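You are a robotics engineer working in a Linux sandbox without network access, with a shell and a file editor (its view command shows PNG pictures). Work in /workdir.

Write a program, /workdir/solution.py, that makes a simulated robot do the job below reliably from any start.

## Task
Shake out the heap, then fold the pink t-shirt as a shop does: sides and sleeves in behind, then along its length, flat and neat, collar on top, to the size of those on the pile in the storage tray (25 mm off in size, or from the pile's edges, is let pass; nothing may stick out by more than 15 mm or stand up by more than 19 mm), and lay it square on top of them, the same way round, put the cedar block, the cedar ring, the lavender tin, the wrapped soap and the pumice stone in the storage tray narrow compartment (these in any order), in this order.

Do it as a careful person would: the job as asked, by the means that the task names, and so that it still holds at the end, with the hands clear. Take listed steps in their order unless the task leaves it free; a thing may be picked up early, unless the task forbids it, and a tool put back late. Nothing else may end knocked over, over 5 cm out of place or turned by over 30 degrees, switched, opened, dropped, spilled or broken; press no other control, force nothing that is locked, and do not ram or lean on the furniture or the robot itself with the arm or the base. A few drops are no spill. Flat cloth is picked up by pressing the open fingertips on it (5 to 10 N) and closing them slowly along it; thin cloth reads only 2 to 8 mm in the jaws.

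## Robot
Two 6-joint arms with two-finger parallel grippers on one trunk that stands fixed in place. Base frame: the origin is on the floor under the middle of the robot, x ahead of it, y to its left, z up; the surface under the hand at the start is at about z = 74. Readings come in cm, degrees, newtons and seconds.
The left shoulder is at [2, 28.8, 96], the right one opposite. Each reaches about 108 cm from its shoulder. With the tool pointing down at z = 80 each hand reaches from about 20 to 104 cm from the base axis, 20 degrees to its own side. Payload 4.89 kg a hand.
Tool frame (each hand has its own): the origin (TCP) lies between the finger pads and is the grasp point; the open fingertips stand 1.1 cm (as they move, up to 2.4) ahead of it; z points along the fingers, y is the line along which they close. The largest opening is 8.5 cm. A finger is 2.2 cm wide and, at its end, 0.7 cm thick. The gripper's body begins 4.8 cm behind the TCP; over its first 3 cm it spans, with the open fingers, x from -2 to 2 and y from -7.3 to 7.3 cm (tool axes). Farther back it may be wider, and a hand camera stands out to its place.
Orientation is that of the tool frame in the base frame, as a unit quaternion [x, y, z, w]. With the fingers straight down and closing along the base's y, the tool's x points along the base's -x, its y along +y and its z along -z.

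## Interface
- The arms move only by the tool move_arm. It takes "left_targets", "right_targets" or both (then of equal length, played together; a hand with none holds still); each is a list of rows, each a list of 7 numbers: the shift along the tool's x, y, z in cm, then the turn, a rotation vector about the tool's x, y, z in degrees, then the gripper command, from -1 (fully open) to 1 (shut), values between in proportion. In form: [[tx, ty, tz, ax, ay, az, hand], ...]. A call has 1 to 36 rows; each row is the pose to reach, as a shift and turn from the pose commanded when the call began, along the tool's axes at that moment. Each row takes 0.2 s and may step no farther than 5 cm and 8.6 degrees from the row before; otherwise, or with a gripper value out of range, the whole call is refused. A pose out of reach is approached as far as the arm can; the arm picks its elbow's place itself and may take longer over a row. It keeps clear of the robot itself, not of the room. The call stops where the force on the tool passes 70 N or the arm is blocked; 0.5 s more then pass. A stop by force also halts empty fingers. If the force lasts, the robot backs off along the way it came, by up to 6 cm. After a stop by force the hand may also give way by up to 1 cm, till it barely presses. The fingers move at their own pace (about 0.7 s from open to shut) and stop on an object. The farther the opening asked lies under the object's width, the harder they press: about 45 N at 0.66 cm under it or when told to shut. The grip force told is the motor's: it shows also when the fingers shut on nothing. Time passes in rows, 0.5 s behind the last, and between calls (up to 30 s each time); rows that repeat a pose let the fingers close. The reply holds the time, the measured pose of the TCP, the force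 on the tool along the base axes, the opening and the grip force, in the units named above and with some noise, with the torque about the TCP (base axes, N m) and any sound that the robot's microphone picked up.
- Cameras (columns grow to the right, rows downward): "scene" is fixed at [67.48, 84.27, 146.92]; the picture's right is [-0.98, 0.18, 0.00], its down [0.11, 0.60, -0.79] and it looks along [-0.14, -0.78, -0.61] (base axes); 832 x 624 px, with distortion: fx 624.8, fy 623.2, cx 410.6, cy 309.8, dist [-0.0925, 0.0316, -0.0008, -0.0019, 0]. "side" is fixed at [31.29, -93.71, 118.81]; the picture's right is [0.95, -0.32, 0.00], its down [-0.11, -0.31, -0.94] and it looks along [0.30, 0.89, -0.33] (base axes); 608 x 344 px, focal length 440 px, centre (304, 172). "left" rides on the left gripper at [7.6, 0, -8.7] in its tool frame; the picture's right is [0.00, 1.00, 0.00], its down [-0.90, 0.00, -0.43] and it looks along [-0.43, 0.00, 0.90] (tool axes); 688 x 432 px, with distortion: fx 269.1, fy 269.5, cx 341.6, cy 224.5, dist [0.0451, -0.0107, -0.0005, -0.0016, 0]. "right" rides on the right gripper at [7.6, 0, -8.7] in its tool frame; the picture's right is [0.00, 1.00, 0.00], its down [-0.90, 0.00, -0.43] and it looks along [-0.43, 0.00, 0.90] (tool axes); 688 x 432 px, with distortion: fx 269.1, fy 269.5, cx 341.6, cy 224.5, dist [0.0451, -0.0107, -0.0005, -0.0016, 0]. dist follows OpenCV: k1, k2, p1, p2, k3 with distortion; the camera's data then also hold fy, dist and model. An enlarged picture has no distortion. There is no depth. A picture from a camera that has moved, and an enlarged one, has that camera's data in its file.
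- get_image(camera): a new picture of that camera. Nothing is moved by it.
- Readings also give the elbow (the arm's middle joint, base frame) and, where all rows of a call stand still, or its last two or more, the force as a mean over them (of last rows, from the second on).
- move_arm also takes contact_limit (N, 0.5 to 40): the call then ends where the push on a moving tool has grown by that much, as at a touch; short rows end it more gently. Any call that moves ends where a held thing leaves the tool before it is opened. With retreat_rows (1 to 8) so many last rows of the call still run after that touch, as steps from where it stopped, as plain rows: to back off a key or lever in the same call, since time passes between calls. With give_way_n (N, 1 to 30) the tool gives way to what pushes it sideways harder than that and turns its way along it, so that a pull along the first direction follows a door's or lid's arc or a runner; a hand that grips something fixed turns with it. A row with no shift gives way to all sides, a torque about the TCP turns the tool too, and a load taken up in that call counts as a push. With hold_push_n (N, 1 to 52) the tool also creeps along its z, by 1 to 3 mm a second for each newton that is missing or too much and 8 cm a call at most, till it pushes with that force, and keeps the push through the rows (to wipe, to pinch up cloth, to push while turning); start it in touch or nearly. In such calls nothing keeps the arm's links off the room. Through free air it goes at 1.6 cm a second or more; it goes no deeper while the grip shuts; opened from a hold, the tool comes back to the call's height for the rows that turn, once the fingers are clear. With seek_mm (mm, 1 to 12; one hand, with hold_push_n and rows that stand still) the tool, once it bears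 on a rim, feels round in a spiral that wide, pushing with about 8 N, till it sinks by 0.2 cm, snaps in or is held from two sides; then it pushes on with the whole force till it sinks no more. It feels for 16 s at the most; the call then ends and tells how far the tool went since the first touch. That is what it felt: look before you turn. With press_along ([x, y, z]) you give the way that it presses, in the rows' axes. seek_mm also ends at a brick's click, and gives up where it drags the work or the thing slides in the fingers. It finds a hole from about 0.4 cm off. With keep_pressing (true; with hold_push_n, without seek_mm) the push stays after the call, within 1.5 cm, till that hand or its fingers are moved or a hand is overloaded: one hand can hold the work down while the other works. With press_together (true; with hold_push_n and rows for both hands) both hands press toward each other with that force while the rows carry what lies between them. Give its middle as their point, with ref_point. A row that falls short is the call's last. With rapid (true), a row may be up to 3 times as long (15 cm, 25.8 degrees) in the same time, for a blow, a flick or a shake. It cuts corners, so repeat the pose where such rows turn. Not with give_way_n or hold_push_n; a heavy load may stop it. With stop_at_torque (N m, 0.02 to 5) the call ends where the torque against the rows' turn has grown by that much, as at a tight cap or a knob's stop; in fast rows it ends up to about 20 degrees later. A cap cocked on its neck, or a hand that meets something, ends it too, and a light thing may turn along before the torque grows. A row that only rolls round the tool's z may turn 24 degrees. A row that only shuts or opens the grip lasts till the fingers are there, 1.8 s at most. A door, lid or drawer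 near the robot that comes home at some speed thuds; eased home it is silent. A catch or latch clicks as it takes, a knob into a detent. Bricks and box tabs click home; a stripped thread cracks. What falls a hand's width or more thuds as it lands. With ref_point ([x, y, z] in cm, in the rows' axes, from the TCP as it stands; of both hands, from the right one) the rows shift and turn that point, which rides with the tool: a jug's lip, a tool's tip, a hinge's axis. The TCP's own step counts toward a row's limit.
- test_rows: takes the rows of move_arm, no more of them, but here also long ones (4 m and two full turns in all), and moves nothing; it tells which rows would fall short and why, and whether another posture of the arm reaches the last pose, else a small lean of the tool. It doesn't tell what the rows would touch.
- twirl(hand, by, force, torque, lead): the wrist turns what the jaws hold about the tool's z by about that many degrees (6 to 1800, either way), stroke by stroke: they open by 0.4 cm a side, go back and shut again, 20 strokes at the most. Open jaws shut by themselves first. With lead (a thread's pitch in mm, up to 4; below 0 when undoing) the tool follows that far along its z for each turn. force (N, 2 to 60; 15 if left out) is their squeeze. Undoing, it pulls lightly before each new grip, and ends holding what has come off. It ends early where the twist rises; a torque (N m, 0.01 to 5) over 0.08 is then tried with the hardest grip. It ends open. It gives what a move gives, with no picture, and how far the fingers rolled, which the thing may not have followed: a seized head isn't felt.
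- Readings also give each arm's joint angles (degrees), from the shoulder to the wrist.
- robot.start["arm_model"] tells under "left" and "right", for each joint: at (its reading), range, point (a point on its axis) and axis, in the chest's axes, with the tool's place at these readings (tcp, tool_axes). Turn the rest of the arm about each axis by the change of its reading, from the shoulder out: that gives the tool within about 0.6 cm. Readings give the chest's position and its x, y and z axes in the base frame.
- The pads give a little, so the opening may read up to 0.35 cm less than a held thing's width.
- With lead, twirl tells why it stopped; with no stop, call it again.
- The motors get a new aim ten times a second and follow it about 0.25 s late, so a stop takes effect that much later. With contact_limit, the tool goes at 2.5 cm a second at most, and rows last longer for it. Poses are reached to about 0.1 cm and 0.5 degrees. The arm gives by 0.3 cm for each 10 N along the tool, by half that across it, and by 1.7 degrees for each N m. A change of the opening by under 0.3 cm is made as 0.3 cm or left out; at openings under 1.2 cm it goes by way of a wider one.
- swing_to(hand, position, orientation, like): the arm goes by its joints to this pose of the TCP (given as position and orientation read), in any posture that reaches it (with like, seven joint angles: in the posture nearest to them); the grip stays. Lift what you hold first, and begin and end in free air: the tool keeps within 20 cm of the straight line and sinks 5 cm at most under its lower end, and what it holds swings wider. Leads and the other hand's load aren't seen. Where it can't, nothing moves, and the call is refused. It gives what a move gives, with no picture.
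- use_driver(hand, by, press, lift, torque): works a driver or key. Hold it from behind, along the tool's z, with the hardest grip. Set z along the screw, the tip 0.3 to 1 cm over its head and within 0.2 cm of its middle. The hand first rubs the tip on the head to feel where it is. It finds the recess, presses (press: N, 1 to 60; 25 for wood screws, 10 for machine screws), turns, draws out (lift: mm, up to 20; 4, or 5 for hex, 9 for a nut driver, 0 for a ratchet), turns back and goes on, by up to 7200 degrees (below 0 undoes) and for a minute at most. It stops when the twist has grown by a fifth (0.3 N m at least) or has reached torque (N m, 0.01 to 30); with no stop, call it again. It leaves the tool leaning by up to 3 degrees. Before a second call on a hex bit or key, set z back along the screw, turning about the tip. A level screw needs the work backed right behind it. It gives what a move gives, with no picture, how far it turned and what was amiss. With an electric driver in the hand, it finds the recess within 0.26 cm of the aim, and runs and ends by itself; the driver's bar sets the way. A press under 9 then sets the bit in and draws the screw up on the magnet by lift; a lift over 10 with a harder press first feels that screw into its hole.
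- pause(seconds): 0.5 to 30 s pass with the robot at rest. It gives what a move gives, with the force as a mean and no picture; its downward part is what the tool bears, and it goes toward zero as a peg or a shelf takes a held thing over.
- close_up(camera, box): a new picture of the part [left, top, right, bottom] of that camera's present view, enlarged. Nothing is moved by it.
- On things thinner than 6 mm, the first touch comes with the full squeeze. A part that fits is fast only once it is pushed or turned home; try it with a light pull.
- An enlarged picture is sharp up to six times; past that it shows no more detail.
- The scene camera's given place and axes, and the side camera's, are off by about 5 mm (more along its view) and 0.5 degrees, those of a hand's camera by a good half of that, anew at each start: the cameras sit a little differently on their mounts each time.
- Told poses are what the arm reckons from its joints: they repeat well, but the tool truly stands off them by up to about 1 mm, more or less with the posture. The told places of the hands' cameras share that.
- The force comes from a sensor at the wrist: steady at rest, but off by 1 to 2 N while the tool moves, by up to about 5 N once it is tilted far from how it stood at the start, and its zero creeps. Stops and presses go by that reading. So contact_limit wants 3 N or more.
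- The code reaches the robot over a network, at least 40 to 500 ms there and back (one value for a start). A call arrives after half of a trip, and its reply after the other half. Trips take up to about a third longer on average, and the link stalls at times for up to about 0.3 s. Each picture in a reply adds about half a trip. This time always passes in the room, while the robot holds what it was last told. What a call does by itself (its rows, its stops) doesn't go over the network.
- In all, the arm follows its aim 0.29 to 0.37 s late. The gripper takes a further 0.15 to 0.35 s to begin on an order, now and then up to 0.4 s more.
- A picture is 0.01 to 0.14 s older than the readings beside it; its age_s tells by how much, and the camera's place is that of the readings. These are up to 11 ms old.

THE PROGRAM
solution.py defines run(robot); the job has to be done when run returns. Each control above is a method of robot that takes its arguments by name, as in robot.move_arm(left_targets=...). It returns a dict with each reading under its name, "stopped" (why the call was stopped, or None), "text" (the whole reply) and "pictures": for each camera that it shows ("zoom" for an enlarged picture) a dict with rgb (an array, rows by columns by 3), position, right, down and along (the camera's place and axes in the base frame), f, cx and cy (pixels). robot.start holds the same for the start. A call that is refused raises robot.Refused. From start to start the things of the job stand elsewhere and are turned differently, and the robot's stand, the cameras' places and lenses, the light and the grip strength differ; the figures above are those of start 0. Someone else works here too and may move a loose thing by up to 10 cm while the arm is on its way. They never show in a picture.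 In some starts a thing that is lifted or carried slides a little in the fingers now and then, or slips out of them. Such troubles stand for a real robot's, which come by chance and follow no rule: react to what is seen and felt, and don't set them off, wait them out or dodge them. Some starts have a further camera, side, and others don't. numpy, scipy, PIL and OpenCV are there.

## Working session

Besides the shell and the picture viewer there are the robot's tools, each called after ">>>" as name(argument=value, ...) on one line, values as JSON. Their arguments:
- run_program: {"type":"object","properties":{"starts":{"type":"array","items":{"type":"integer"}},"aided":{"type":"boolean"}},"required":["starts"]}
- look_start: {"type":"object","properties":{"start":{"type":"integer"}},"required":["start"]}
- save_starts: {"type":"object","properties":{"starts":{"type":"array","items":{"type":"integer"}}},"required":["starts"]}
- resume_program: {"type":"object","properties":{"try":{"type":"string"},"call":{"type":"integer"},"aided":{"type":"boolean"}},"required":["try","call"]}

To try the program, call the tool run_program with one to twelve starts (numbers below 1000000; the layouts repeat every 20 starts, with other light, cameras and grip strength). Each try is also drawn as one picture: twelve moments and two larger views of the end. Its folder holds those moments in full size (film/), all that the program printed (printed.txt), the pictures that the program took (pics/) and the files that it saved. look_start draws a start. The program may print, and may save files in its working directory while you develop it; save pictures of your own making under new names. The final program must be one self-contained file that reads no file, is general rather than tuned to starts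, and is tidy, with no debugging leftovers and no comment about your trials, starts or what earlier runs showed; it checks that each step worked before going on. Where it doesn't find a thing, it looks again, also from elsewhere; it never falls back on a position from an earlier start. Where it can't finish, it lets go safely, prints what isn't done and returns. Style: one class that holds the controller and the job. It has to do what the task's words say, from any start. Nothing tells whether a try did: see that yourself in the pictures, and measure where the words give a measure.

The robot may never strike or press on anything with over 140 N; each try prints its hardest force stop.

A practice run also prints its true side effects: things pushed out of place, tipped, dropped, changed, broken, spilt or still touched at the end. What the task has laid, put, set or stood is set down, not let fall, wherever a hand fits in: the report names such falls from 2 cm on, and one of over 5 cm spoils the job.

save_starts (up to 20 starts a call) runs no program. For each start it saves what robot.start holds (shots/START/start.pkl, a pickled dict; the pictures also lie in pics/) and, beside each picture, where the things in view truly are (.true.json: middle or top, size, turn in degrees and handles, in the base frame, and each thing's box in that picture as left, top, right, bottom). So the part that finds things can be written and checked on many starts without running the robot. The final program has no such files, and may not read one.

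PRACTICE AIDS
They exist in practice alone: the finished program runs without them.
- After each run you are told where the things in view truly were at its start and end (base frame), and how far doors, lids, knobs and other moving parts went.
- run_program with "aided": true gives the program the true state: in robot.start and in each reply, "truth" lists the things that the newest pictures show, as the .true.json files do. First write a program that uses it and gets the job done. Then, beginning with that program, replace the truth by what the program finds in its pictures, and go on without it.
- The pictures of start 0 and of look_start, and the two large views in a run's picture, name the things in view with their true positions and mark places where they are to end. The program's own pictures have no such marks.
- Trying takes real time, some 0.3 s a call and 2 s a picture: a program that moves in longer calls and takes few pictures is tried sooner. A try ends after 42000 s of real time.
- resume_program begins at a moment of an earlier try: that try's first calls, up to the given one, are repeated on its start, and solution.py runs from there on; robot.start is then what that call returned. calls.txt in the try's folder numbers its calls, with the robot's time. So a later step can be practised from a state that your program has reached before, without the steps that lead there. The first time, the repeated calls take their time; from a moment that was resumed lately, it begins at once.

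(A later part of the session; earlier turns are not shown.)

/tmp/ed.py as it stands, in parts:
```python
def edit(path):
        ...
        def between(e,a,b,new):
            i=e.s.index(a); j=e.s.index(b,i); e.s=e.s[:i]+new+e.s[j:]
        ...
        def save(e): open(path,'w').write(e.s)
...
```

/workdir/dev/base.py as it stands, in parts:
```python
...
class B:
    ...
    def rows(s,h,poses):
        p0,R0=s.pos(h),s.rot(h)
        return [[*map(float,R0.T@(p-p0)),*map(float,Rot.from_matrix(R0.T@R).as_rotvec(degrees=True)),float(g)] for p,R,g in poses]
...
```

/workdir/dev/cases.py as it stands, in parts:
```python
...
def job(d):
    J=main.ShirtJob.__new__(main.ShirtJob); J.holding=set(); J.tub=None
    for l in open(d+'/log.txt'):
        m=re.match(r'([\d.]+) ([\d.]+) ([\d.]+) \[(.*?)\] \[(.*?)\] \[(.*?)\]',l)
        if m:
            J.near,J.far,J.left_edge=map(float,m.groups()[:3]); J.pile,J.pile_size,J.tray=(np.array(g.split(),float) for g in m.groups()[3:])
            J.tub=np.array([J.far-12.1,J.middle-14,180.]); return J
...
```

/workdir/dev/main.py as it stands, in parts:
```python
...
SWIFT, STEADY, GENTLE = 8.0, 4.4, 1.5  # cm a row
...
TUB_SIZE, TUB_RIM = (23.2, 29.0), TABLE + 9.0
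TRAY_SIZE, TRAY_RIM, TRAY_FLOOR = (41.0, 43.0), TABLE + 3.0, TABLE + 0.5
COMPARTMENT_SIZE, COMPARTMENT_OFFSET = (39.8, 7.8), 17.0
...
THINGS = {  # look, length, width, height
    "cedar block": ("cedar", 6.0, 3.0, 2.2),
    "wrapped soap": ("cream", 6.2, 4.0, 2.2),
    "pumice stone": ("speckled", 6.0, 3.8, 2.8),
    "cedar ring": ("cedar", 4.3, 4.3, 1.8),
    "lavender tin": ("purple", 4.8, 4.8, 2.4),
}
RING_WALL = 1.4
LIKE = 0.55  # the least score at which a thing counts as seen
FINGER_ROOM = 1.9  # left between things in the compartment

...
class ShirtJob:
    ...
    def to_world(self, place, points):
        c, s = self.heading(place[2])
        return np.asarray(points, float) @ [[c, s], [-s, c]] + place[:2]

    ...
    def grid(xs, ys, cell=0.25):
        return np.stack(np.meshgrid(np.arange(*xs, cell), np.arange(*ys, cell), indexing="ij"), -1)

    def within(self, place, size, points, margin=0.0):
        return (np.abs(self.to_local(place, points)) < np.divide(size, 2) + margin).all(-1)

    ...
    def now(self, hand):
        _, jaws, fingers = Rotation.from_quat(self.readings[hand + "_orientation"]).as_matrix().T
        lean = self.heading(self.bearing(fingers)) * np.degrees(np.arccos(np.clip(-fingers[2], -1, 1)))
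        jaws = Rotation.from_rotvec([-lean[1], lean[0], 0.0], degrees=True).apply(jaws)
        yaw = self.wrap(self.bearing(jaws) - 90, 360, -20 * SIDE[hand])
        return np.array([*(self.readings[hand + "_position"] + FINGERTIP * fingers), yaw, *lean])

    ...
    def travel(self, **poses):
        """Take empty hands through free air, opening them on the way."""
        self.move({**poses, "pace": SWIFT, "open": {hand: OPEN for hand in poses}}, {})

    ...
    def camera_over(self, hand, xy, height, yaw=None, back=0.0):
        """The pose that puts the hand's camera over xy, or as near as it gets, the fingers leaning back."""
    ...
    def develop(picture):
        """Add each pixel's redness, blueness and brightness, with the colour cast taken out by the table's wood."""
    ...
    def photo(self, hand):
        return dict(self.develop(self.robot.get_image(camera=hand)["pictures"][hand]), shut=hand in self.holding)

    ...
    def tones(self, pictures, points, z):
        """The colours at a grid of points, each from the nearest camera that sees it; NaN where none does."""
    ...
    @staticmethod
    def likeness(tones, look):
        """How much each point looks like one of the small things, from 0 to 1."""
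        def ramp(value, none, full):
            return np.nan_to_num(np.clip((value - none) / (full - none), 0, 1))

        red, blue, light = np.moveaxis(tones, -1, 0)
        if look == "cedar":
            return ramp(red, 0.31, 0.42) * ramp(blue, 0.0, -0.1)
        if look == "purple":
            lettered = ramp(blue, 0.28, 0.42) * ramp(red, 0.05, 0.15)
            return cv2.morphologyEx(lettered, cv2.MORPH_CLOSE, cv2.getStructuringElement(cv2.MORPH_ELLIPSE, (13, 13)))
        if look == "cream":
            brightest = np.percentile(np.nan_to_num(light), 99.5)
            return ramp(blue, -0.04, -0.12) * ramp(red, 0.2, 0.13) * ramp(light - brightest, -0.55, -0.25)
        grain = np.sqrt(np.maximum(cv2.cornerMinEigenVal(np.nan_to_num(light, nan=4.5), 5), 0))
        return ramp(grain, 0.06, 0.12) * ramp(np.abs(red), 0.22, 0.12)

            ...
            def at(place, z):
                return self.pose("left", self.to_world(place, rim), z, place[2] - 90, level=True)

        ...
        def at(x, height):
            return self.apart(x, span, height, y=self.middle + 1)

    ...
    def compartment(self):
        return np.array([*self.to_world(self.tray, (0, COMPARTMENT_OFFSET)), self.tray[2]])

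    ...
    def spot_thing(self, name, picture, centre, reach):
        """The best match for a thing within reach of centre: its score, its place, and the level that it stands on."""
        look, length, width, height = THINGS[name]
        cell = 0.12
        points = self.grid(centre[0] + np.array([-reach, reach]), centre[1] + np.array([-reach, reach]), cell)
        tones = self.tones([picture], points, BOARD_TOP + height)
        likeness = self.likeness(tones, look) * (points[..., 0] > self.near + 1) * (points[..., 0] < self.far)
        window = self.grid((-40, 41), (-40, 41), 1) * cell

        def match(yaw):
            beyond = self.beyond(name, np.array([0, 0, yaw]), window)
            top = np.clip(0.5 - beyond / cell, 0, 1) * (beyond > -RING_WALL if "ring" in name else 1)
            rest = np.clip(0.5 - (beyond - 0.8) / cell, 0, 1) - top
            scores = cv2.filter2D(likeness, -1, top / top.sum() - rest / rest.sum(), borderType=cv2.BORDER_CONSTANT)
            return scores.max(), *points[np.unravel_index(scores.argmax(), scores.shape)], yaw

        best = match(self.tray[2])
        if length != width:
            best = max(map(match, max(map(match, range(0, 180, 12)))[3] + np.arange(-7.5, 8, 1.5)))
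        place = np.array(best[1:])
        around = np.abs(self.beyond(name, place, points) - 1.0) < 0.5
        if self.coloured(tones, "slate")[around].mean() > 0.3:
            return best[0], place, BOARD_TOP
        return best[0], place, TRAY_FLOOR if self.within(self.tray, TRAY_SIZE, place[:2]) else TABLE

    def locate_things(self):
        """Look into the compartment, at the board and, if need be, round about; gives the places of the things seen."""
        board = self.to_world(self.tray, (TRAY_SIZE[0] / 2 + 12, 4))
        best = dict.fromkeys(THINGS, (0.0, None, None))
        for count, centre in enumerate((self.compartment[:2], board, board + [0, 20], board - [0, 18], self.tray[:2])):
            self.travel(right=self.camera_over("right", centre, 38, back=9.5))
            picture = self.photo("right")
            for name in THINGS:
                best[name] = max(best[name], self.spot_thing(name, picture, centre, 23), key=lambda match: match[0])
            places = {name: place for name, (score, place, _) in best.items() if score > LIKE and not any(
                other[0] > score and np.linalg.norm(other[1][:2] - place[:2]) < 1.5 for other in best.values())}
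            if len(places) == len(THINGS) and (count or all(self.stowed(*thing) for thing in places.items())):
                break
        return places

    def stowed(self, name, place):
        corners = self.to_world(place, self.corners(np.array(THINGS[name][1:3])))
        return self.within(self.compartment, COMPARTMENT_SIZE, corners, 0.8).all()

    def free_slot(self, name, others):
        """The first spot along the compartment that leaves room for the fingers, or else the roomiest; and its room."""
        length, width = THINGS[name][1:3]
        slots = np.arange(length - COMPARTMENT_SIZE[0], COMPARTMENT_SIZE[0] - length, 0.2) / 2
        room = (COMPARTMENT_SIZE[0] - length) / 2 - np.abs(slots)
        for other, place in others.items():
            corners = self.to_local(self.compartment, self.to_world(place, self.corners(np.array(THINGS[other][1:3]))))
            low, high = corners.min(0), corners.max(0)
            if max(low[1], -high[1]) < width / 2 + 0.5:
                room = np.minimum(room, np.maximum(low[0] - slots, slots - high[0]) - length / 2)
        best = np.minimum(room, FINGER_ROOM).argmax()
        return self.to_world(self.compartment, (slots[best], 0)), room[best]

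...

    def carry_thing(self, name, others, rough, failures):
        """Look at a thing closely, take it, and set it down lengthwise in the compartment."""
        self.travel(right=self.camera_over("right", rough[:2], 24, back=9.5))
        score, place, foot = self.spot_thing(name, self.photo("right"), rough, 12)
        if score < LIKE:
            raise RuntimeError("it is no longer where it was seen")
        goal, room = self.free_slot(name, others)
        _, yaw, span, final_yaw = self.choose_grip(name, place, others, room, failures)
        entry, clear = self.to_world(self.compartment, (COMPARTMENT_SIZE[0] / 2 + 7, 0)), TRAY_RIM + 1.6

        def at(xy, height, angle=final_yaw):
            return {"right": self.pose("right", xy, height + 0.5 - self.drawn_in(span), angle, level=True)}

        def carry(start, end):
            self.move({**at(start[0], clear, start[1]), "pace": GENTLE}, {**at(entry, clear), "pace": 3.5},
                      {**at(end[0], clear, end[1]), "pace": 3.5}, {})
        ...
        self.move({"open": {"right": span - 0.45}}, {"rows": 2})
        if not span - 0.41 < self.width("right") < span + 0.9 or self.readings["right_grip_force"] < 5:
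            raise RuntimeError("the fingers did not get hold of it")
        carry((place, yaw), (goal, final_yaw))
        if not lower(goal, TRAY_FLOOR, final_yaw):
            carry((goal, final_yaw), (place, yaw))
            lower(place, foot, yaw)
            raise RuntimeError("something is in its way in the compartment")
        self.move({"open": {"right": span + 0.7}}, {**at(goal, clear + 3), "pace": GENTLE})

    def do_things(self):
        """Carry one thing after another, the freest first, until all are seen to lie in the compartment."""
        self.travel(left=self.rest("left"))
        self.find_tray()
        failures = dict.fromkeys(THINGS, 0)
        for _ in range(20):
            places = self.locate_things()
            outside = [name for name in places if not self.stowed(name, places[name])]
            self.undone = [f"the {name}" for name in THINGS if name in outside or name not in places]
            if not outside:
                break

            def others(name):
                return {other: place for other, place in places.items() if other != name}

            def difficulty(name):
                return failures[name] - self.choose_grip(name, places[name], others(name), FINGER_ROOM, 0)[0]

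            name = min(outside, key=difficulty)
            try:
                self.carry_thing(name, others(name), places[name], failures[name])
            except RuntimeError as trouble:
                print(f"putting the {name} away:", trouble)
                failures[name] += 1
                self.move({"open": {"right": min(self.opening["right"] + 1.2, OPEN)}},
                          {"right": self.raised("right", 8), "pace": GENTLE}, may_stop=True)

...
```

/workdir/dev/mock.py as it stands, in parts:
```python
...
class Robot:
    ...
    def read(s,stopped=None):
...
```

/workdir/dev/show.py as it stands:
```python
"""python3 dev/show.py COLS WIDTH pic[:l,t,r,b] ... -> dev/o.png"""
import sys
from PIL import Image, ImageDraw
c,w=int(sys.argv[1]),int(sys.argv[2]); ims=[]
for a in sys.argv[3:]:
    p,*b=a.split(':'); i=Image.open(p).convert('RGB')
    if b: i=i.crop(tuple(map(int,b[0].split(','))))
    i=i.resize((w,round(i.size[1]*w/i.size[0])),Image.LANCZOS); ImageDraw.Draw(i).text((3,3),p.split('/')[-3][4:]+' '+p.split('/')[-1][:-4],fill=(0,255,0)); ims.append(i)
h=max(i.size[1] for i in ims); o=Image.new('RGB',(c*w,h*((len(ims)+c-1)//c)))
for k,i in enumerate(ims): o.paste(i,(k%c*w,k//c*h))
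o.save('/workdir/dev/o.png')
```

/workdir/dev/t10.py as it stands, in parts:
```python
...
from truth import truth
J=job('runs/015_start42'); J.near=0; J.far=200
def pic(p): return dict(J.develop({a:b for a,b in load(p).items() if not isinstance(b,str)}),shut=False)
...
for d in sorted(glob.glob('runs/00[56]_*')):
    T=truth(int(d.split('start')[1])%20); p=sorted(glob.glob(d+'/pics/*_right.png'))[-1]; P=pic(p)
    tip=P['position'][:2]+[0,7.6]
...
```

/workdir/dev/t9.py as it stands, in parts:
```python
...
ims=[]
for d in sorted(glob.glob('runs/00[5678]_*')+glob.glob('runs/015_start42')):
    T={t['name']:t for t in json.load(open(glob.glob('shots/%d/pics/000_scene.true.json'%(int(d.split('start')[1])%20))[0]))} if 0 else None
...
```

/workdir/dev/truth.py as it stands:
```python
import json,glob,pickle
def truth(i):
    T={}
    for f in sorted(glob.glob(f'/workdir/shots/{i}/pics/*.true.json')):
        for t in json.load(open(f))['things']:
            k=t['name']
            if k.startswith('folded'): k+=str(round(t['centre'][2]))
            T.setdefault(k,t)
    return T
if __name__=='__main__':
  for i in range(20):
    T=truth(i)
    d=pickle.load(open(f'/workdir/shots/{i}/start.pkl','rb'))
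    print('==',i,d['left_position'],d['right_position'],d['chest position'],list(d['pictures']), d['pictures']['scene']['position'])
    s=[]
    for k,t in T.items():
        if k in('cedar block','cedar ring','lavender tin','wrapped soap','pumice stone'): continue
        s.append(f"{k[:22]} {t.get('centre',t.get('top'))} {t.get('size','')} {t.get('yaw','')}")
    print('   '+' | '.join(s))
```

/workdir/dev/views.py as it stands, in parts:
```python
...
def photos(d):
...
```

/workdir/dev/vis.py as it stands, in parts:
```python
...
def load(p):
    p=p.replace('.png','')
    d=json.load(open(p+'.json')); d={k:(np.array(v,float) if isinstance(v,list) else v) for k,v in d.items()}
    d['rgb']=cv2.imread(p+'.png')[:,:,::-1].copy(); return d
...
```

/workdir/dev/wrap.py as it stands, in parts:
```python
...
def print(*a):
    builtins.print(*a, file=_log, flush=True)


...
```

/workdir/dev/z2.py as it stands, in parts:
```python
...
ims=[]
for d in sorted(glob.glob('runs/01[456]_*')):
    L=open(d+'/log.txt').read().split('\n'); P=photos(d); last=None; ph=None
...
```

```bash
cd /workdir; grep -l "locate_things" runs/*/log.txt; cat > dev/th.py <<'EOF'
"""dataset of small-thing pictures with truth"""
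from cases import *
from main import *
from truth import truth
def pic(J,p): return dict(J.develop({a:b for a,b in load(p).items() if not isinstance(b,str)}),shut=False)
def dataset():
    out=[]
    for d in sorted(glob.glob('runs/01[456]_*')):
        L=open(d+'/log.txt').read().split('\n')
        if not any('locate_things' in l for l in L): continue
        J=job(d); P=photos(d); n=-1; T={}; rows=[]; ctx=''
        for l in L:
            if l.startswith('> '): ctx=l.split()[1]
            if l.startswith('< find_tray'): pass
            if l.startswith('   photo'):
                n+=1
                if ctx in('locate_things','carry_thing') and n<len(P): rows.append([P[n][1],ctx,{}])
            m=re.match(r'   spot (\w+ \w+) \d+ .* true \(\[(.*?)\], (\S+)\)',l)
            if m and rows and rows[-1][0]==P[n][1]: rows[-1][2][m[1]]=(np.array(m[2].split(','),float),0. if m[3]=='None' else float(m[3]))
        # fill from neighbours
        for k,r in enumerate(rows):
            for name in THINGS:
                if name not in r[2]:
                    for r2 in rows[k+1:k+4]:
                        if r2[1]!='locate_things': break
                        if name in r2[2]: r[2][name]=r2[2][name]; break
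                if name not in r[2]:
                    for r2 in rows[k-1::-1][:1] if k else ():
                        if name in r2[2] and r2[1]=='locate_things': r[2][name]=r2[2][name]
        out+=[(d,J,*r) for r in rows[:45]]
    for d in sorted(glob.glob('runs/00[5678]_*')):
        J=job('runs/015_start42'); J.near=0; J.far=200
        T=truth(int(d.split('start')[1])%20); c=np.array(T['lavender tin']['centre'][:2])
        for p in sorted(glob.glob(d+'/pics/*_right.png')):
            if '/000' in p: continue
            pos=np.array(json.load(open(p[:-4]+'.json'))['position'])
            if np.linalg.norm(pos[:2]-c)>14 or pos[2]>116 or pos[2]<105: continue
            out.append((d,J,p,'old',{n:(np.array(T[n]['centre']),T[n].get('yaw') or 0.) for n in THINGS})); break
    return out
if __name__=='__main__':
    seen=set()
    for d,J,p,ctx,T in dataset():
        pos=np.array(json.load(open(p[:-4]+'.json'))['position'])
        if pos[2]<105: continue
        P=None; s=''
        for n,(c,yaw) in T.items():
            inside=bool(J.within(J.compartment,(42,10),c[:2])) and ctx!='old'
            if np.abs(c[:2]-pos[:2]).max()>19 or (d,n,inside) in seen or n=='pumice stone': continue
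            seen.add((d,n,inside)); P=P or pic(J,p)
            G=J.grid(c[0]+np.array([-5,5]),c[1]+np.array([-5,5]),.1); t=J.tones([P],G,c[2]+THINGS[n][3]/2)
            r=np.linalg.norm(G-c[:2],axis=-1); m=(r<1.8)&(r>1.1) if 'ring' in n or 'tin' in n else r<1.1
            s+=f" {n.split()[1][:3]}{'*' if inside else ''}"+str(np.nanmedian(t[m],0).round(2)).replace('  ',' ')
            bg=np.nanmedian(t[(r>4)&(r<4.6)],0)
        if s: print(p[6:-10].replace('_start','s').replace('/pics/','#'),s,'bg',bg.round(2))
EOF
cd /workdir && python3 dev/th.py
```

```text
runs/016_start61/log.txt
runs/016_start63/log.txt
runs/016_start68/log.txt
runs/016_start74/log.txt
runs/016_start75/log.txt
runs/016_start79/log.txt
16s61#175  blo[ 0.45 -0.27 4.92] soa[ 0.01 -0.15 5.46] rin[ 0.56 -0.27 4.67] tin[0.22 0.52 4.91] bg [-0.    0.15  4.68]
16s61#188  blo*[ 0.29 -0.22 5.13] bg [ 0.07 -0.02  5.11]
16s63#143  blo[ 0.54 -0.37 4.5 ] soa[-0.01 -0.31 5.26] rin[ 0.58 -0.35 4.36] tin[0.22 0.61 4.44] bg [-0.03  0.13  4.1 ]
16s63#156  blo*[ 0.53 -0.34 4.6 ] bg [ 0.09 -0.12  4.4 ]
16s63#171  soa*[-0.01 -0.3  5.36] bg [ 0.06 -0.12  4.64]
16s63#200  rin*[ 0.57 -0.4  4.62] bg [ 0.06 -0.1   4.8 ]
16s63#214  tin*[0.24 0.55 4.67] bg [ 0.05 -0.08  4.63]
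16s68#151  blo[ 0.5 -0.4  4.65] soa[ 0.02 -0.26 5.28] rin[ 0.53 -0.37 4.58] tin[0.24 0.46 4.65] bg [-0.    0.07  4.38]
16s68#174  soa*[ 0.07 -0.17 5.37] bg [ 0.13 -0.15  4.83]
16s68#203  rin*[ 0.48 -0.36 4.83] bg [ 0.12 -0.1   5.02]
16s68#238  blo*[ 0.42 -0.37 5.07] bg [ 0.15 -0.12  4.87]
16s74#197  blo[ 0.51 -0.46 4.52] soa[-0.04 -0.31 5.25] rin[ 0.56 -0.45 4.44] tin[0.21 0.49 4.56] bg [-0.02  0.04  4.29]
16s74#214  blo*[ 0.38 -0.42 4.88] bg [ 0.09 -0.17  4.81]
16s74#233  soa*[-0.02 -0.23 5.36] bg [ 0.07 -0.18  4.93]
16s75#220  blo[ 0.52 -0.37 4.56] soa[ 0.01 -0.28 5.24] rin[ 0.56 -0.34 4.37] tin[0.24 0.56 4.49] bg [-0.    0.12  4.2 ]
16s75#232  blo*[ 0.42 -0.32 4.91] bg [ 0.11 -0.1   4.81]
16s75#246  soa*[ 0.04 -0.21 5.43] bg [ 0.09 -0.1   4.72]
16s75#275  rin*[ 0.55 -0.35 4.69] bg [ 0.09 -0.07  4.92]
16s75#289  tin*[0.25 0.46 4.83] bg [ 0.12 -0.1   4.6 ]
16s79#229  blo[ 0.41 -0.27 5.01] soa[ 0.01 -0.14 5.49] rin[ 0.52 -0.28 4.87] tin[0.22 0.49 4.96] bg [0.02 0.15 4.74]
16s79#241  blo*[ 0.33 -0.24 5.25] bg [ 0.11 -0.03  5.22]
05s12#019  blo[ 0.48 -0.35 4.74] soa[ 0.01 -0.31 5.31] rin[ 0.58 -0.36 4.48] tin[0.25 0.53 4.61] bg [-0.    0.09  4.46]
07s0#028  blo[ 0.53 -0.41 4.62] soa[ 0.  -0.34 5.3 ] rin[ 0.61 -0.4  4.32] tin[0.21 0.52 4.58] bg [-0.04  0.06  4.34]
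07s1#028  blo[ 0.5 -0.29 4.83] soa[ 0.05 -0.17 5.44] rin[ 0.56 -0.28 4.65] tin[0.26 0.53 4.8 ] bg [0.01 0.15 4.58]
07s16#028  blo[ 0.47 -0.33 4.88] soa[ 0.04 -0.21 5.39] rin[ 0.55 -0.31 4.65] tin[0.25 0.51 4.8 ] bg [0.01 0.12 4.62]
07s19#028  blo[ 0.48 -0.31 4.81] soa[ 0.04 -0.16 5.36] rin[ 0.47 -0.3  4.82] tin[0.21 0.44 4.85] bg [-0.01  0.13  4.61]
07s2#028  blo[ 0.5 -0.29 4.83] soa[ 0.05 -0.21 5.42] rin[ 0.57 -0.31 4.68] tin[0.25 0.54 4.77] bg [-0.01  0.14  4.57]
08s1#057  blo[ 0.5 -0.29 4.84] soa[ 0.03 -0.16 5.47] rin[ 0.55 -0.27 4.68] tin[0.24 0.52 4.85] bg [-0.01  0.15  4.61]
08s15#058  blo[ 0.51 -0.33 4.76] soa[-0.01 -0.28 5.38] rin[ 0.57 -0.33 4.57] tin[0.22 0.55 4.71] bg [-0.02  0.12  4.51]
08s2#057  blo[ 0.5 -0.31 4.73] soa[ 0.03 -0.21 5.33] rin[ 0.55 -0.32 4.61] tin[0.24 0.54 4.69] bg [-0.02  0.14  4.47]
08s7#057  blo[ 0.5 -0.43 4.64] soa[-0.03 -0.28 5.31] rin[ 0.53 -0.41 4.57] tin[0.23 0.48 4.67] bg [-0.01  0.04  4.46]
08s9#058  blo[ 0.52 -0.36 4.51] soa[-0.04 -0.3  5.27] rin[ 0.55 -0.35 4.49] tin[0.22 0.61 4.49] bg [-0.04  0.14  4.21]
```

```bash
cd /workdir; cat dev/ed.py; python3 - <<'EOF'
import sys; sys.path.insert(0,'dev')
s=open('dev/main.py').read()
def rep(a,b):
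    global s
    assert s.count(a)==1,(s.count(a),a); s=s.replace(a,b)
rep('''    def likeness(tones, look):
        """How much each point looks like one of the small things, from 0 to 1."""
''','''    def likeness(tones, look, on_white):
        """How much each point looks like one of the small things, from 0 to 1; on white, colours look paler."""
''')
rep("ramp(red, 0.31, 0.42) * ramp(blue, 0.0, -0.1)","ramp(red + 0.13 * on_white, 0.31, 0.42) * ramp(blue, -0.04, -0.12)")
rep("lettered = ramp(blue, 0.28, 0.42) * ramp(red, 0.05, 0.15)","lettered = ramp(blue + 0.15 * on_white, 0.28, 0.42) * ramp(red, 0.05, 0.15)")
rep('''        likeness = self.likeness(tones, look) * (points[..., 0] > self.near + 1) * (points[..., 0] < self.far)
''','''        likeness = self.likeness(tones, look, self.within(self.compartment, COMPARTMENT_SIZE, points, 1.0))
        likeness *= (points[..., 0] > self.near + 1) & (points[..., 0] < self.far)
''')
rep('''            return cv2.morphologyEx(lettered, cv2.MORPH_CLOSE,''','''            return cv2.morphologyEx(lettered, cv2.MORPH_CLOSE,''')
open('dev/main.py','w').write(s)
EOF
cat > dev/th2.py <<'EOF'
from th import *
import collections
good=collections.defaultdict(list); bad=collections.defaultdict(list)
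from multiprocessing import Pool
D=[x for x in dataset() if x[3]!='old' and json.load(open(x[2][:-4]+'.json'))['position'][2]>105]
def f(k):
    d,J,p,ctx,T=D[k]; P=pic(J,p); pos=P['position']; out=[]
    for n in THINGS:
        s,pl,ft=J.spot_thing(n,P,pos[:2]-[0,3],23)
        c=T.get(n,(None,))[0]
        out.append((n,p,s,pl,c,bool(J.within(J.compartment,(42,10),pl[:2])), c is not None and np.abs(c[:2]-pos[:2]+[0,3]).max()<19))
    return out
with Pool(4) as pool: R=sum(pool.map(f,range(len(D))),[])
for n in THINGS:
    r=[x for x in R if x[0]==n]
    hit=[x for x in r if x[4] is not None and np.linalg.norm(x[3][:2]-x[4][:2])<1.5]
    for ins in (0,1):
        v=sorted((round(float(x[2]),2),x[1][6:-10].replace('_start','s').replace('/pics/','#')) for x in hit if x[5]==ins and x[6]); print(n,'in' if ins else 'out',len(v),v[:4])
    v=sorted(((round(float(x[2]),2),x[1][6:-10].replace('_start','s').replace('/pics/','#'),x[3][:2].round().tolist(),x[4] is None) for x in r if not any(x is h for h in hit)),reverse=True); print('   false',v[:5])
EOF
nproc; time python3 dev/th2.py
```

```text
def edit(path):
    class E:
        def __init__(e): e.s=open(path).read()
        def between(e,a,b,new):
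            i=e.s.index(a); j=e.s.index(b,i); e.s=e.s[:i]+new+e.s[j:]
        def rep(e,a,b):
            assert e.s.count(a)==1,(e.s.count(a),a); e.s=e.s.replace(a,b)
        def save(e): open(path,'w').write(e.s)
    return E()
2
cedar block out 12 [(0.71, '16s68#151'), (0.73, '16s79#229'), (0.8, '16s68#222'), (0.82, '16s61#175')]
cedar block in 35 [(0.64, '16s79#309'), (0.67, '16s61#188'), (0.67, '16s61#232'), (0.67, '16s61#255')]
   false [(0.62, '16s74#235', [84.0, -34.0], False), (0.62, '16s74#216', [85.0, -34.0], False), (0.61, '16s74#253', [85.0, -34.0], False), (0.58, '16s74#195', [28.0, -15.0], False), (0.58, '16s68#247', [52.0, -30.0], False)]
wrapped soap out 32 [(0.19, '16s79#293'), (0.24, '16s79#271'), (0.24, '16s79#316'), (0.24, '16s79#374')]
wrapped soap in 23 [(0.85, '16s68#174'), (0.85, '16s75#249'), (0.85, '16s75#263'), (0.86, '16s74#233')]
   false [(0.62, '16s74#253', [62.0, -16.0], False), (0.61, '16s74#235', [62.0, -16.0], False), (0.59, '16s74#267', [62.0, -16.0], False), (0.53, '16s79#346', [55.0, -13.0], False), (0.53, '16s79#289', [71.0, -25.0], False)]
pumice stone out 50 [(0.53, '16s79#374'), (0.54, '16s79#338'), (0.54, '16s79#352'), (0.55, '16s79#316')]
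pumice stone in 8 [(0.71, '16s68#238'), (0.72, '16s68#188'), (0.72, '16s68#203'), (0.72, '16s68#217')]
   false [(0.51, '16s74#216', [77.0, -33.0], False), (0.47, '16s74#197', [78.0, -34.0], False), (0.43, '16s74#235', [77.0, -33.0], False), (0.22, '16s63#230', [75.0, -20.0], False), (0.21, '16s68#245', [79.0, -73.0], False)]
cedar ring out 51 [(0.63, '16s74#253'), (0.64, '16s74#235'), (0.66, '16s74#197'), (0.69, '16s74#216')]
cedar ring in 10 [(0.57, '16s68#238'), (0.58, '16s68#217'), (0.61, '16s68#203'), (0.64, '16s75#289')]
   false [(0.54, '16s68#242', [69.0, -29.0], False), (0.53, '16s75#261', [35.0, -15.0], False), (0.53, '16s75#246', [35.0, -15.0], False), (0.53, '16s75#232', [35.0, -15.0], False), (0.53, '16s68#205', [81.0, -35.0], False)]
lavender tin out 45 [(0.3, '16s61#192'), (0.31, '16s61#216'), (0.32, '16s61#328'), (0.33, '16s61#305')]
lavender tin in 5 [(0.89, '16s63#261'), (0.93, '16s63#214'), (0.93, '16s63#230'), (0.93, '16s63#247')]
   false [(0.91, '16s68#238', [59.0, -29.0], True), (0.91, '16s68#217', [59.0, -29.0], True), (0.88, '16s68#247', [59.0, -29.0], True), (0.88, '16s68#226', [59.0, -29.0], True), (0.54, '16s63#249', [63.0, -18.0], False)]
real	1m37.129s
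user	3m8.141s
sys	0m3.352s
```

```bash
cd /workdir; python3 dev/show.py 2 600 runs/016_start74/pics/235_right.png runs/016_start79/pics/293_right.png runs/016_start61/pics/192_right.png runs/016_start74/pics/195_right.png; grep -n "spot wrapped soap" runs/016_start79/log.txt | sed -n 8,22p | cut -c1-130
```

```text
491:   spot wrapped soap 23 (0.523 [36.4 -9.5 0.0] 74.0) true ([74.0, -46.1, 75.9], -87.0)
495:   spot wrapped soap 23 (0.867 [74.0 -45.9 93.0] 74.8) true ([74.0, -46.1, 75.9], -87.0)
501:   spot wrapped soap 23 (0.525 [58.5 -10.4 0.0] 74.0) true ([74.0, -46.1, 75.9], -87.0)
531:   spot wrapped soap 23 (0.520 [36.5 -9.5 0.0] 74.0) true ([74.0, -46.1, 75.9], -87.0)
535:   spot wrapped soap 23 (0.546 [68.1 -23.0 93.0] 74.0) true ([74.0, -46.1, 75.9], -87.0)
541:   spot wrapped soap 23 (0.525 [58.5 -10.5 0.0] 74.0) true ([74.0, -46.1, 75.9], -87.0)
571:   spot wrapped soap 23 (0.518 [36.3 -9.5 0.0] 74.0) true ([74.0, -46.1, 75.9], -87.0)
575:   spot wrapped soap 23 (0.897 [73.8 -45.9 94.5] 74.8) true ([74.0, -46.1, 75.9], -87.0)
581:   spot wrapped soap 23 (0.525 [58.5 -10.7 0.0] 74.0) true ([74.0, -46.1, 75.9], -87.0)
611:   spot wrapped soap 23 (0.520 [36.5 -9.5 0.0] 74.0) true ([74.0, -46.1, 75.9], -87.0)
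615:   spot wrapped soap 23 (0.560 [68.2 -23.0 94.5] 74.0) true ([74.0, -46.1, 75.9], -87.0)
621:   spot wrapped soap 23 (0.520 [69.2 -1.9 0.0] 74.0) true ([74.0, -46.1, 75.9], -87.0)
634:   spot wrapped soap 12 (0.480 [71.2 -13.0 0.0] 74.0) true ([74.0, -46.1, 75.9], -87.0)
640:   spot wrapped soap 23 (0.520 [36.4 -9.5 0.0] 74.0) true ([74.0, -46.1, 75.9], -87.0)
644:   spot wrapped soap 23 (0.847 [74.0 -45.9 94.5] 74.8) true ([74.0, -46.1, 75.9], -87.0)
```

View /workdir/dev/o.png

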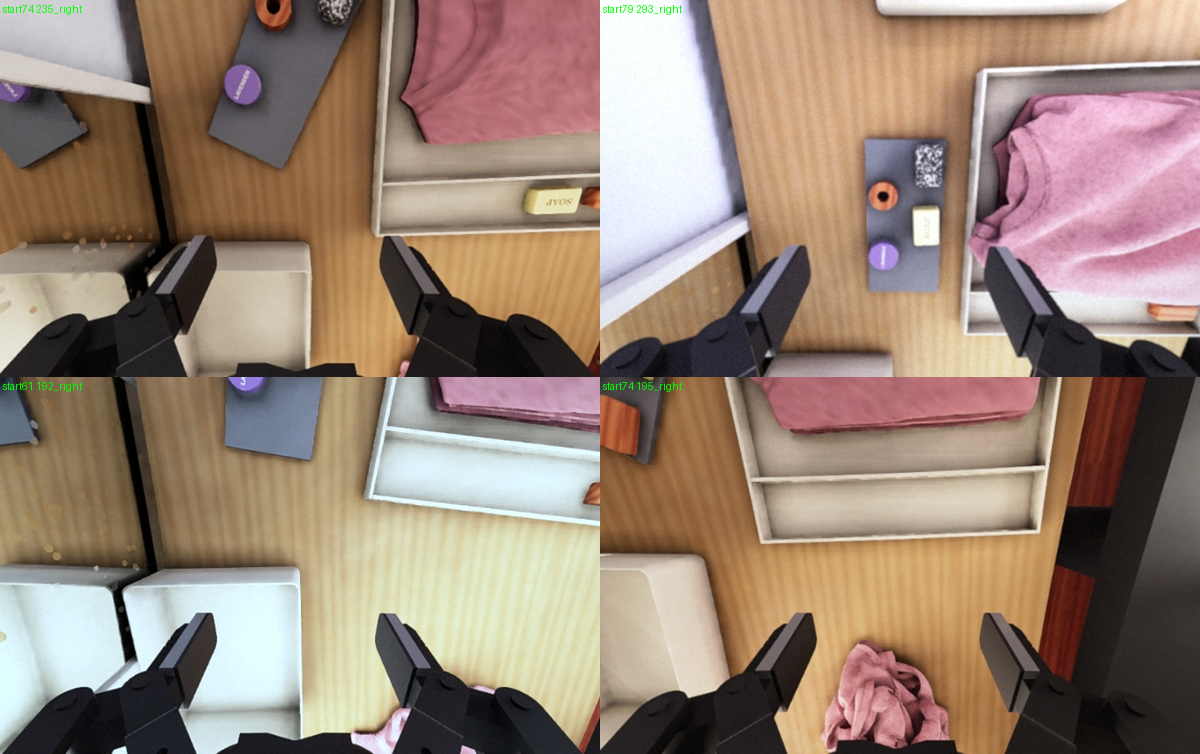

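```bash
cd /workdir; python3 - <<'EOF'
import sys; sys.path.insert(0,'dev')
from ed import edit
e=edit('dev/main.py')
e.rep('''            return ramp(blue, -0.04, -0.12) * ramp(red, 0.2, 0.13) * ramp(light - brightest, -0.55, -0.25)
''','''            yellowish = ramp(blue - 0.1 * ~on_white, -0.04, -0.12)
            return yellowish * ramp(red, 0.2, 0.13) * ramp(light - brightest, -0.55, -0.25)
''')
e.rep('''        likeness = self.likeness(tones, look, self.within(self.compartment, COMPARTMENT_SIZE, points, 1.0))
        likeness *= (points[..., 0] > self.near + 1) & (points[..., 0] < self.far)
''','''        inside = self.within(self.compartment, COMPARTMENT_SIZE, points, -0.4)
        possible = (points[..., 0] > self.near + 1) & (points[..., 0] < self.far - 1)
        if look == "cream":
            possible &= inside | ~self.within(self.tray, TRAY_SIZE, points, 1.0)
            possible &= self.tub is None or ~self.within(self.tub, TUB_SIZE, points, 3.0)
        likeness = self.likeness(tones, look, inside) * possible
''')
e.between('''    def locate_things(self):''','''    def stowed(''','''    def locate_things(self, set_down):
        """Look into the compartment, at the board and, if need be, round about; gives the places of the things.

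        A thing that the hand has felt come to rest in the compartment is there, unless it is plainly seen elsewhere."""
        board = self.to_world(self.tray, (TRAY_SIZE[0] / 2 + 12, 4))
        best = {name: (PLAIN, set_down[name]) if name in set_down else (LIKE, None) for name in THINGS}
        for count, centre in enumerate((self.compartment[:2], board, board + [0, 20], board - [0, 18], self.tray[:2])):
            self.travel(right=self.camera_over("right", centre, 38, back=9.5))
            picture = self.photo("right")
            for name in THINGS:
                best[name] = max(best[name], self.spot_thing(name, picture, centre, 23)[:2], key=lambda match: match[0])
            seen = {name: match for name, match in best.items() if match[1] is not None}
            places = {name: place for name, (score, place) in seen.items() if not any(
                better > score and np.linalg.norm(other[:2] - place[:2]) < 1.5 for better, other in seen.values())}
            if count and len(places) == len(THINGS):
                break
        return {**set_down, **places}

''')
e.rep('''LIKE = 0.55  # the least score at which a thing counts as seen
''','''LIKE, PLAIN = 0.55, 0.7  # the least scores at which a thing counts as seen, and as plainly seen
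''')
e.rep('''    def free_slot(self, name, others):
        """The first spot along the compartment that leaves room for the fingers, or else the roomiest; and its room."""
        length, width = THINGS[name][1:3]
        slots = np.arange(length - COMPARTMENT_SIZE[0], COMPARTMENT_SIZE[0] - length, 0.2) / 2
''','''    def free_slot(self, name, others, way):
        """The first spot this way along the compartment with room for the fingers, else the roomiest; and its room."""
        length, width = THINGS[name][1:3]
        slots = way * np.arange(length - COMPARTMENT_SIZE[0], COMPARTMENT_SIZE[0] - length, 0.2) / 2
''')
e.rep('''        """Look at a thing closely, take it, and set it down lengthwise in the compartment."""
''','''        """Look at a thing closely, take it, and set it down lengthwise in the compartment; gives its place there."""
''')
e.rep('''        if score < LIKE:
            raise RuntimeError("it is no longer where it was seen")
        goal, room = self.free_slot(name, others)
''','''        if score < LIKE:
            raise RuntimeError("it is no longer where it was seen")
        goal, room = self.free_slot(name, others, -1 if failures % 3 == 2 else 1)
''')
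e.rep('''{**at(goal, clear + 3), "pace": GENTLE})
''','''{**at(goal, clear + 3), "pace": GENTLE})
        return np.array([*goal, self.tray[2]])
''')
e.rep('''        failures = dict.fromkeys(THINGS, 0)
        for _ in range(20):
            places = self.locate_things()
''','''        failures, set_down = dict.fromkeys(THINGS, 0), {}
        for _ in range(20):
            places = self.locate_things(set_down)
''')
e.rep('''                self.carry_thing(name, others(name), places[name], failures[name])
''','''                set_down.pop(name, None)
                set_down[name] = self.carry_thing(name, others(name), places[name], failures[name])
''')
e.save()
EOF
sed -i 's/print(.   false.,v\[:5\])/print("   false",v[:7])/' dev/th2.py; python3 dev/th2.py | grep -A0 -i "soap\|false" | cut -c1-420 | sed -n 1,4p; awk '/> locate_things/{f=1} f' runs/016_start63/log.txt | grep -n -B12 -A1 "putting" | grep -v "spot\|photo\|free_slot" | cut -c1-200 | head -40
```

```text
   false [(0.62, '16s74#235', [84.0, -34.0], False), (0.62, '16s74#216', [85.0, -34.0], False), (0.61, '16s74#253', [85.0, -34.0], False), (0.57, '16s68#247', [52.0, -30.0], False), (0.56, '16s68#226', [52.0, -30.0], False), (0.53, '16s75#235', [93.0, -25.0], False), (0.52, '16s75#263', [93.0, -25.0], False)]
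wrapped soap out 33 [(0.89, '16s79#293'), (0.9, '16s79#289'), (0.91, '16s79#248'), (0.91, '16s79#338')]
wrapped soap in 20 [(0.43, '16s74#279'), (0.85, '16s68#174'), (0.85, '16s75#249'), (0.85, '16s75#263')]
   false [(0.67, '16s74#253', [62.0, -16.0], False), (0.65, '16s74#235', [62.0, -16.0], False), (0.65, '16s74#214', [64.0, -7.0], False), (0.64, '16s74#267', [62.0, -16.0], False), (0.64, '16s74#195', [64.0, -7.0], False), (0.62, '16s74#233', [64.0, -7.0], False), (0.61, '16s74#265', [64.0, -7.0], False)]
67-   8281s c327.4 #156 n4   | r [79.5 -34.6 85.8 90.1 0.1 -9.5] e0.1 F[0.0 1.2 1.0] w8.48 g0 
72-   8289s c330.1 #158 n7   | r [79.2 -40.7 79.7 2.9 -0.1 0.1] e0.1 F[0.0 0.5 0.7] w7.8 g0 
75-   8299s c333.4 #160 n10 {contact_limit:8}  | r [79.1 -40.7 74.7 3.0 -0.1 0.1] e0.0 F[-0.1 0.5 0.0] w7.8 g0 
76-   8310s c336.2 #161 n3   | r [79.2 -40.7 74.8 3.4 0.3 0.0] e0.1 F[-0.2 0.0 0.3] w6.0 g19 
77-   8317s c337.9 #162 n25  stopped in row 6 (right hand): the held thing left the tool; the comma | r [79.2 -37.3 78.5 15.5 -0.2 -0.3] e30.7 F[0.2 0.0 0.3] w5.52 g0 
78-   8331s c343.0 #163 n21   | r [55.4 -17.9 78.5 91.1 0.0 -0.0] e0.1 F[0.1 -0.1 -0.1] w5.52 g0 
79:putting the pumice stone away: it has slipped out of the fingers
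80-   8338s c345.7 #164 n7   | r [55.4 -17.9 86.5 91.3 -0.2 -0.0] e0.1 F[-0.7 0.3 -0.1] w6.72 g0 
--
152-   8565s c413.8 #197 n8   | r [79.4 -40.3 79.8 -2.9 0.1 -0.3] e0.1 F[0.2 -0.2 -0.2] w7.84 g0 
155-   8574s c417.3 #199 n11 {contact_limit:8}  | r [79.2 -40.2 74.7 -2.9 0.1 0.2] e0.1 F[-0.1 0.2 1.0] w7.84 g0 
156-   8583s c419.4 #200 n3   | r [79.2 -40.2 74.7 -2.9 0.1 0.2] e0.0 F[0.2 -0.2 1.1] w6.0 g19 
157-   8603s c424.8 #201 n23   | r [68.1 -17.7 78.5 90.8 -0.1 -0.2] e0.1 F[0.8 1.2 -0.6] w6.0 g19 
158-   8613s c427.3 #202 n15 {contact_limit:5} stopped in row 9 (right hand): the force on the tool changed by as muc | r [68.1 -17.7 75.8 91.3 0.0 -0.2] e1.4 F[-0.5 -0.1 1.2] w6.0 g20 
159-   8627s c430.4 #203 n22  stopped in row 11 (right hand): the held thing left the tool; the comm | r [79.5 -24.3 78.5 62.8 -0.2 0.5] e15.9 F[0.0 -0.3 -0.1] w5.55 g0 
160-   8635s c433.6 #204 n12   | r [79.2 -40.3 78.5 -3.2 0.2 0.1] e0.1 F[0.3 0.3 0.4] w5.55 g0 
161:putting the pumice stone away: it has slipped out of the fingers
162-   8641s c436.3 #205 n7   | r [79.2 -40.2 86.5 -3.1 0.3 0.2] e0.1 F[-0.1 0.3 0.2] w6.77 g0 
--
182-   8681s c448.7 #212 n2   | r [79.7 -19.2 79.8 83.7 0.1 0.2] e0.1 F[-0.2 1.1 0.6] w7.8 g0 
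185-   8693s c452.3 #214 n11 {contact_limit:8}  | r [79.6 -19.2 74.7 84.1 -0.2 -0.3] e0.1 F[-0.5 0.4 1.1] w7.8 g0 
186-   8702s c454.8 #215 n3   | r [79.6 -19.2 74.7 84.1 -0.0 -0.2] e0.1 F[0.2 0.1 0.6] w6.0 g19 
187-   8713s c457.7 #216 n10   | r [68.1 -17.7 78.5 91.0 0.1 -0.1] e0.1 F[1.8 0.8 -0.2] w6.0 g19 
188-   8724s c460.2 #217 n15 {contact_limit:5} stopped in row 9 (right hand): the force on the tool changed by as muc | r [68.1 -17.7 75.8 91.2 0.3 0.0] e1.4 F[0.3 0.6 0.9] w6.0 g19 
189-   8737s c462.8 #218 n9   | r [79.6 -19.2 78.4 84.0 -0.2 0.0] e0.1 F[0.1 0.7 -0.2] w6.0 g20 
190-   8749s c466.5 #219 n14 {contact_limit:5}  | r [79.6 -19.2 74.8 84.0 -0.2 0.0] e0.1 F[0.0 -0.1 0.5] w6.0 g19 
191:putting the pumice stone away: something is in its way in the compartment
192-   8758s c469.2 #220 n7   | r [79.6 -19.2 82.6 84.0 -0.2 0.0] e0.1 F[0.6 0.0 -0.1] w6.8 g0 
```

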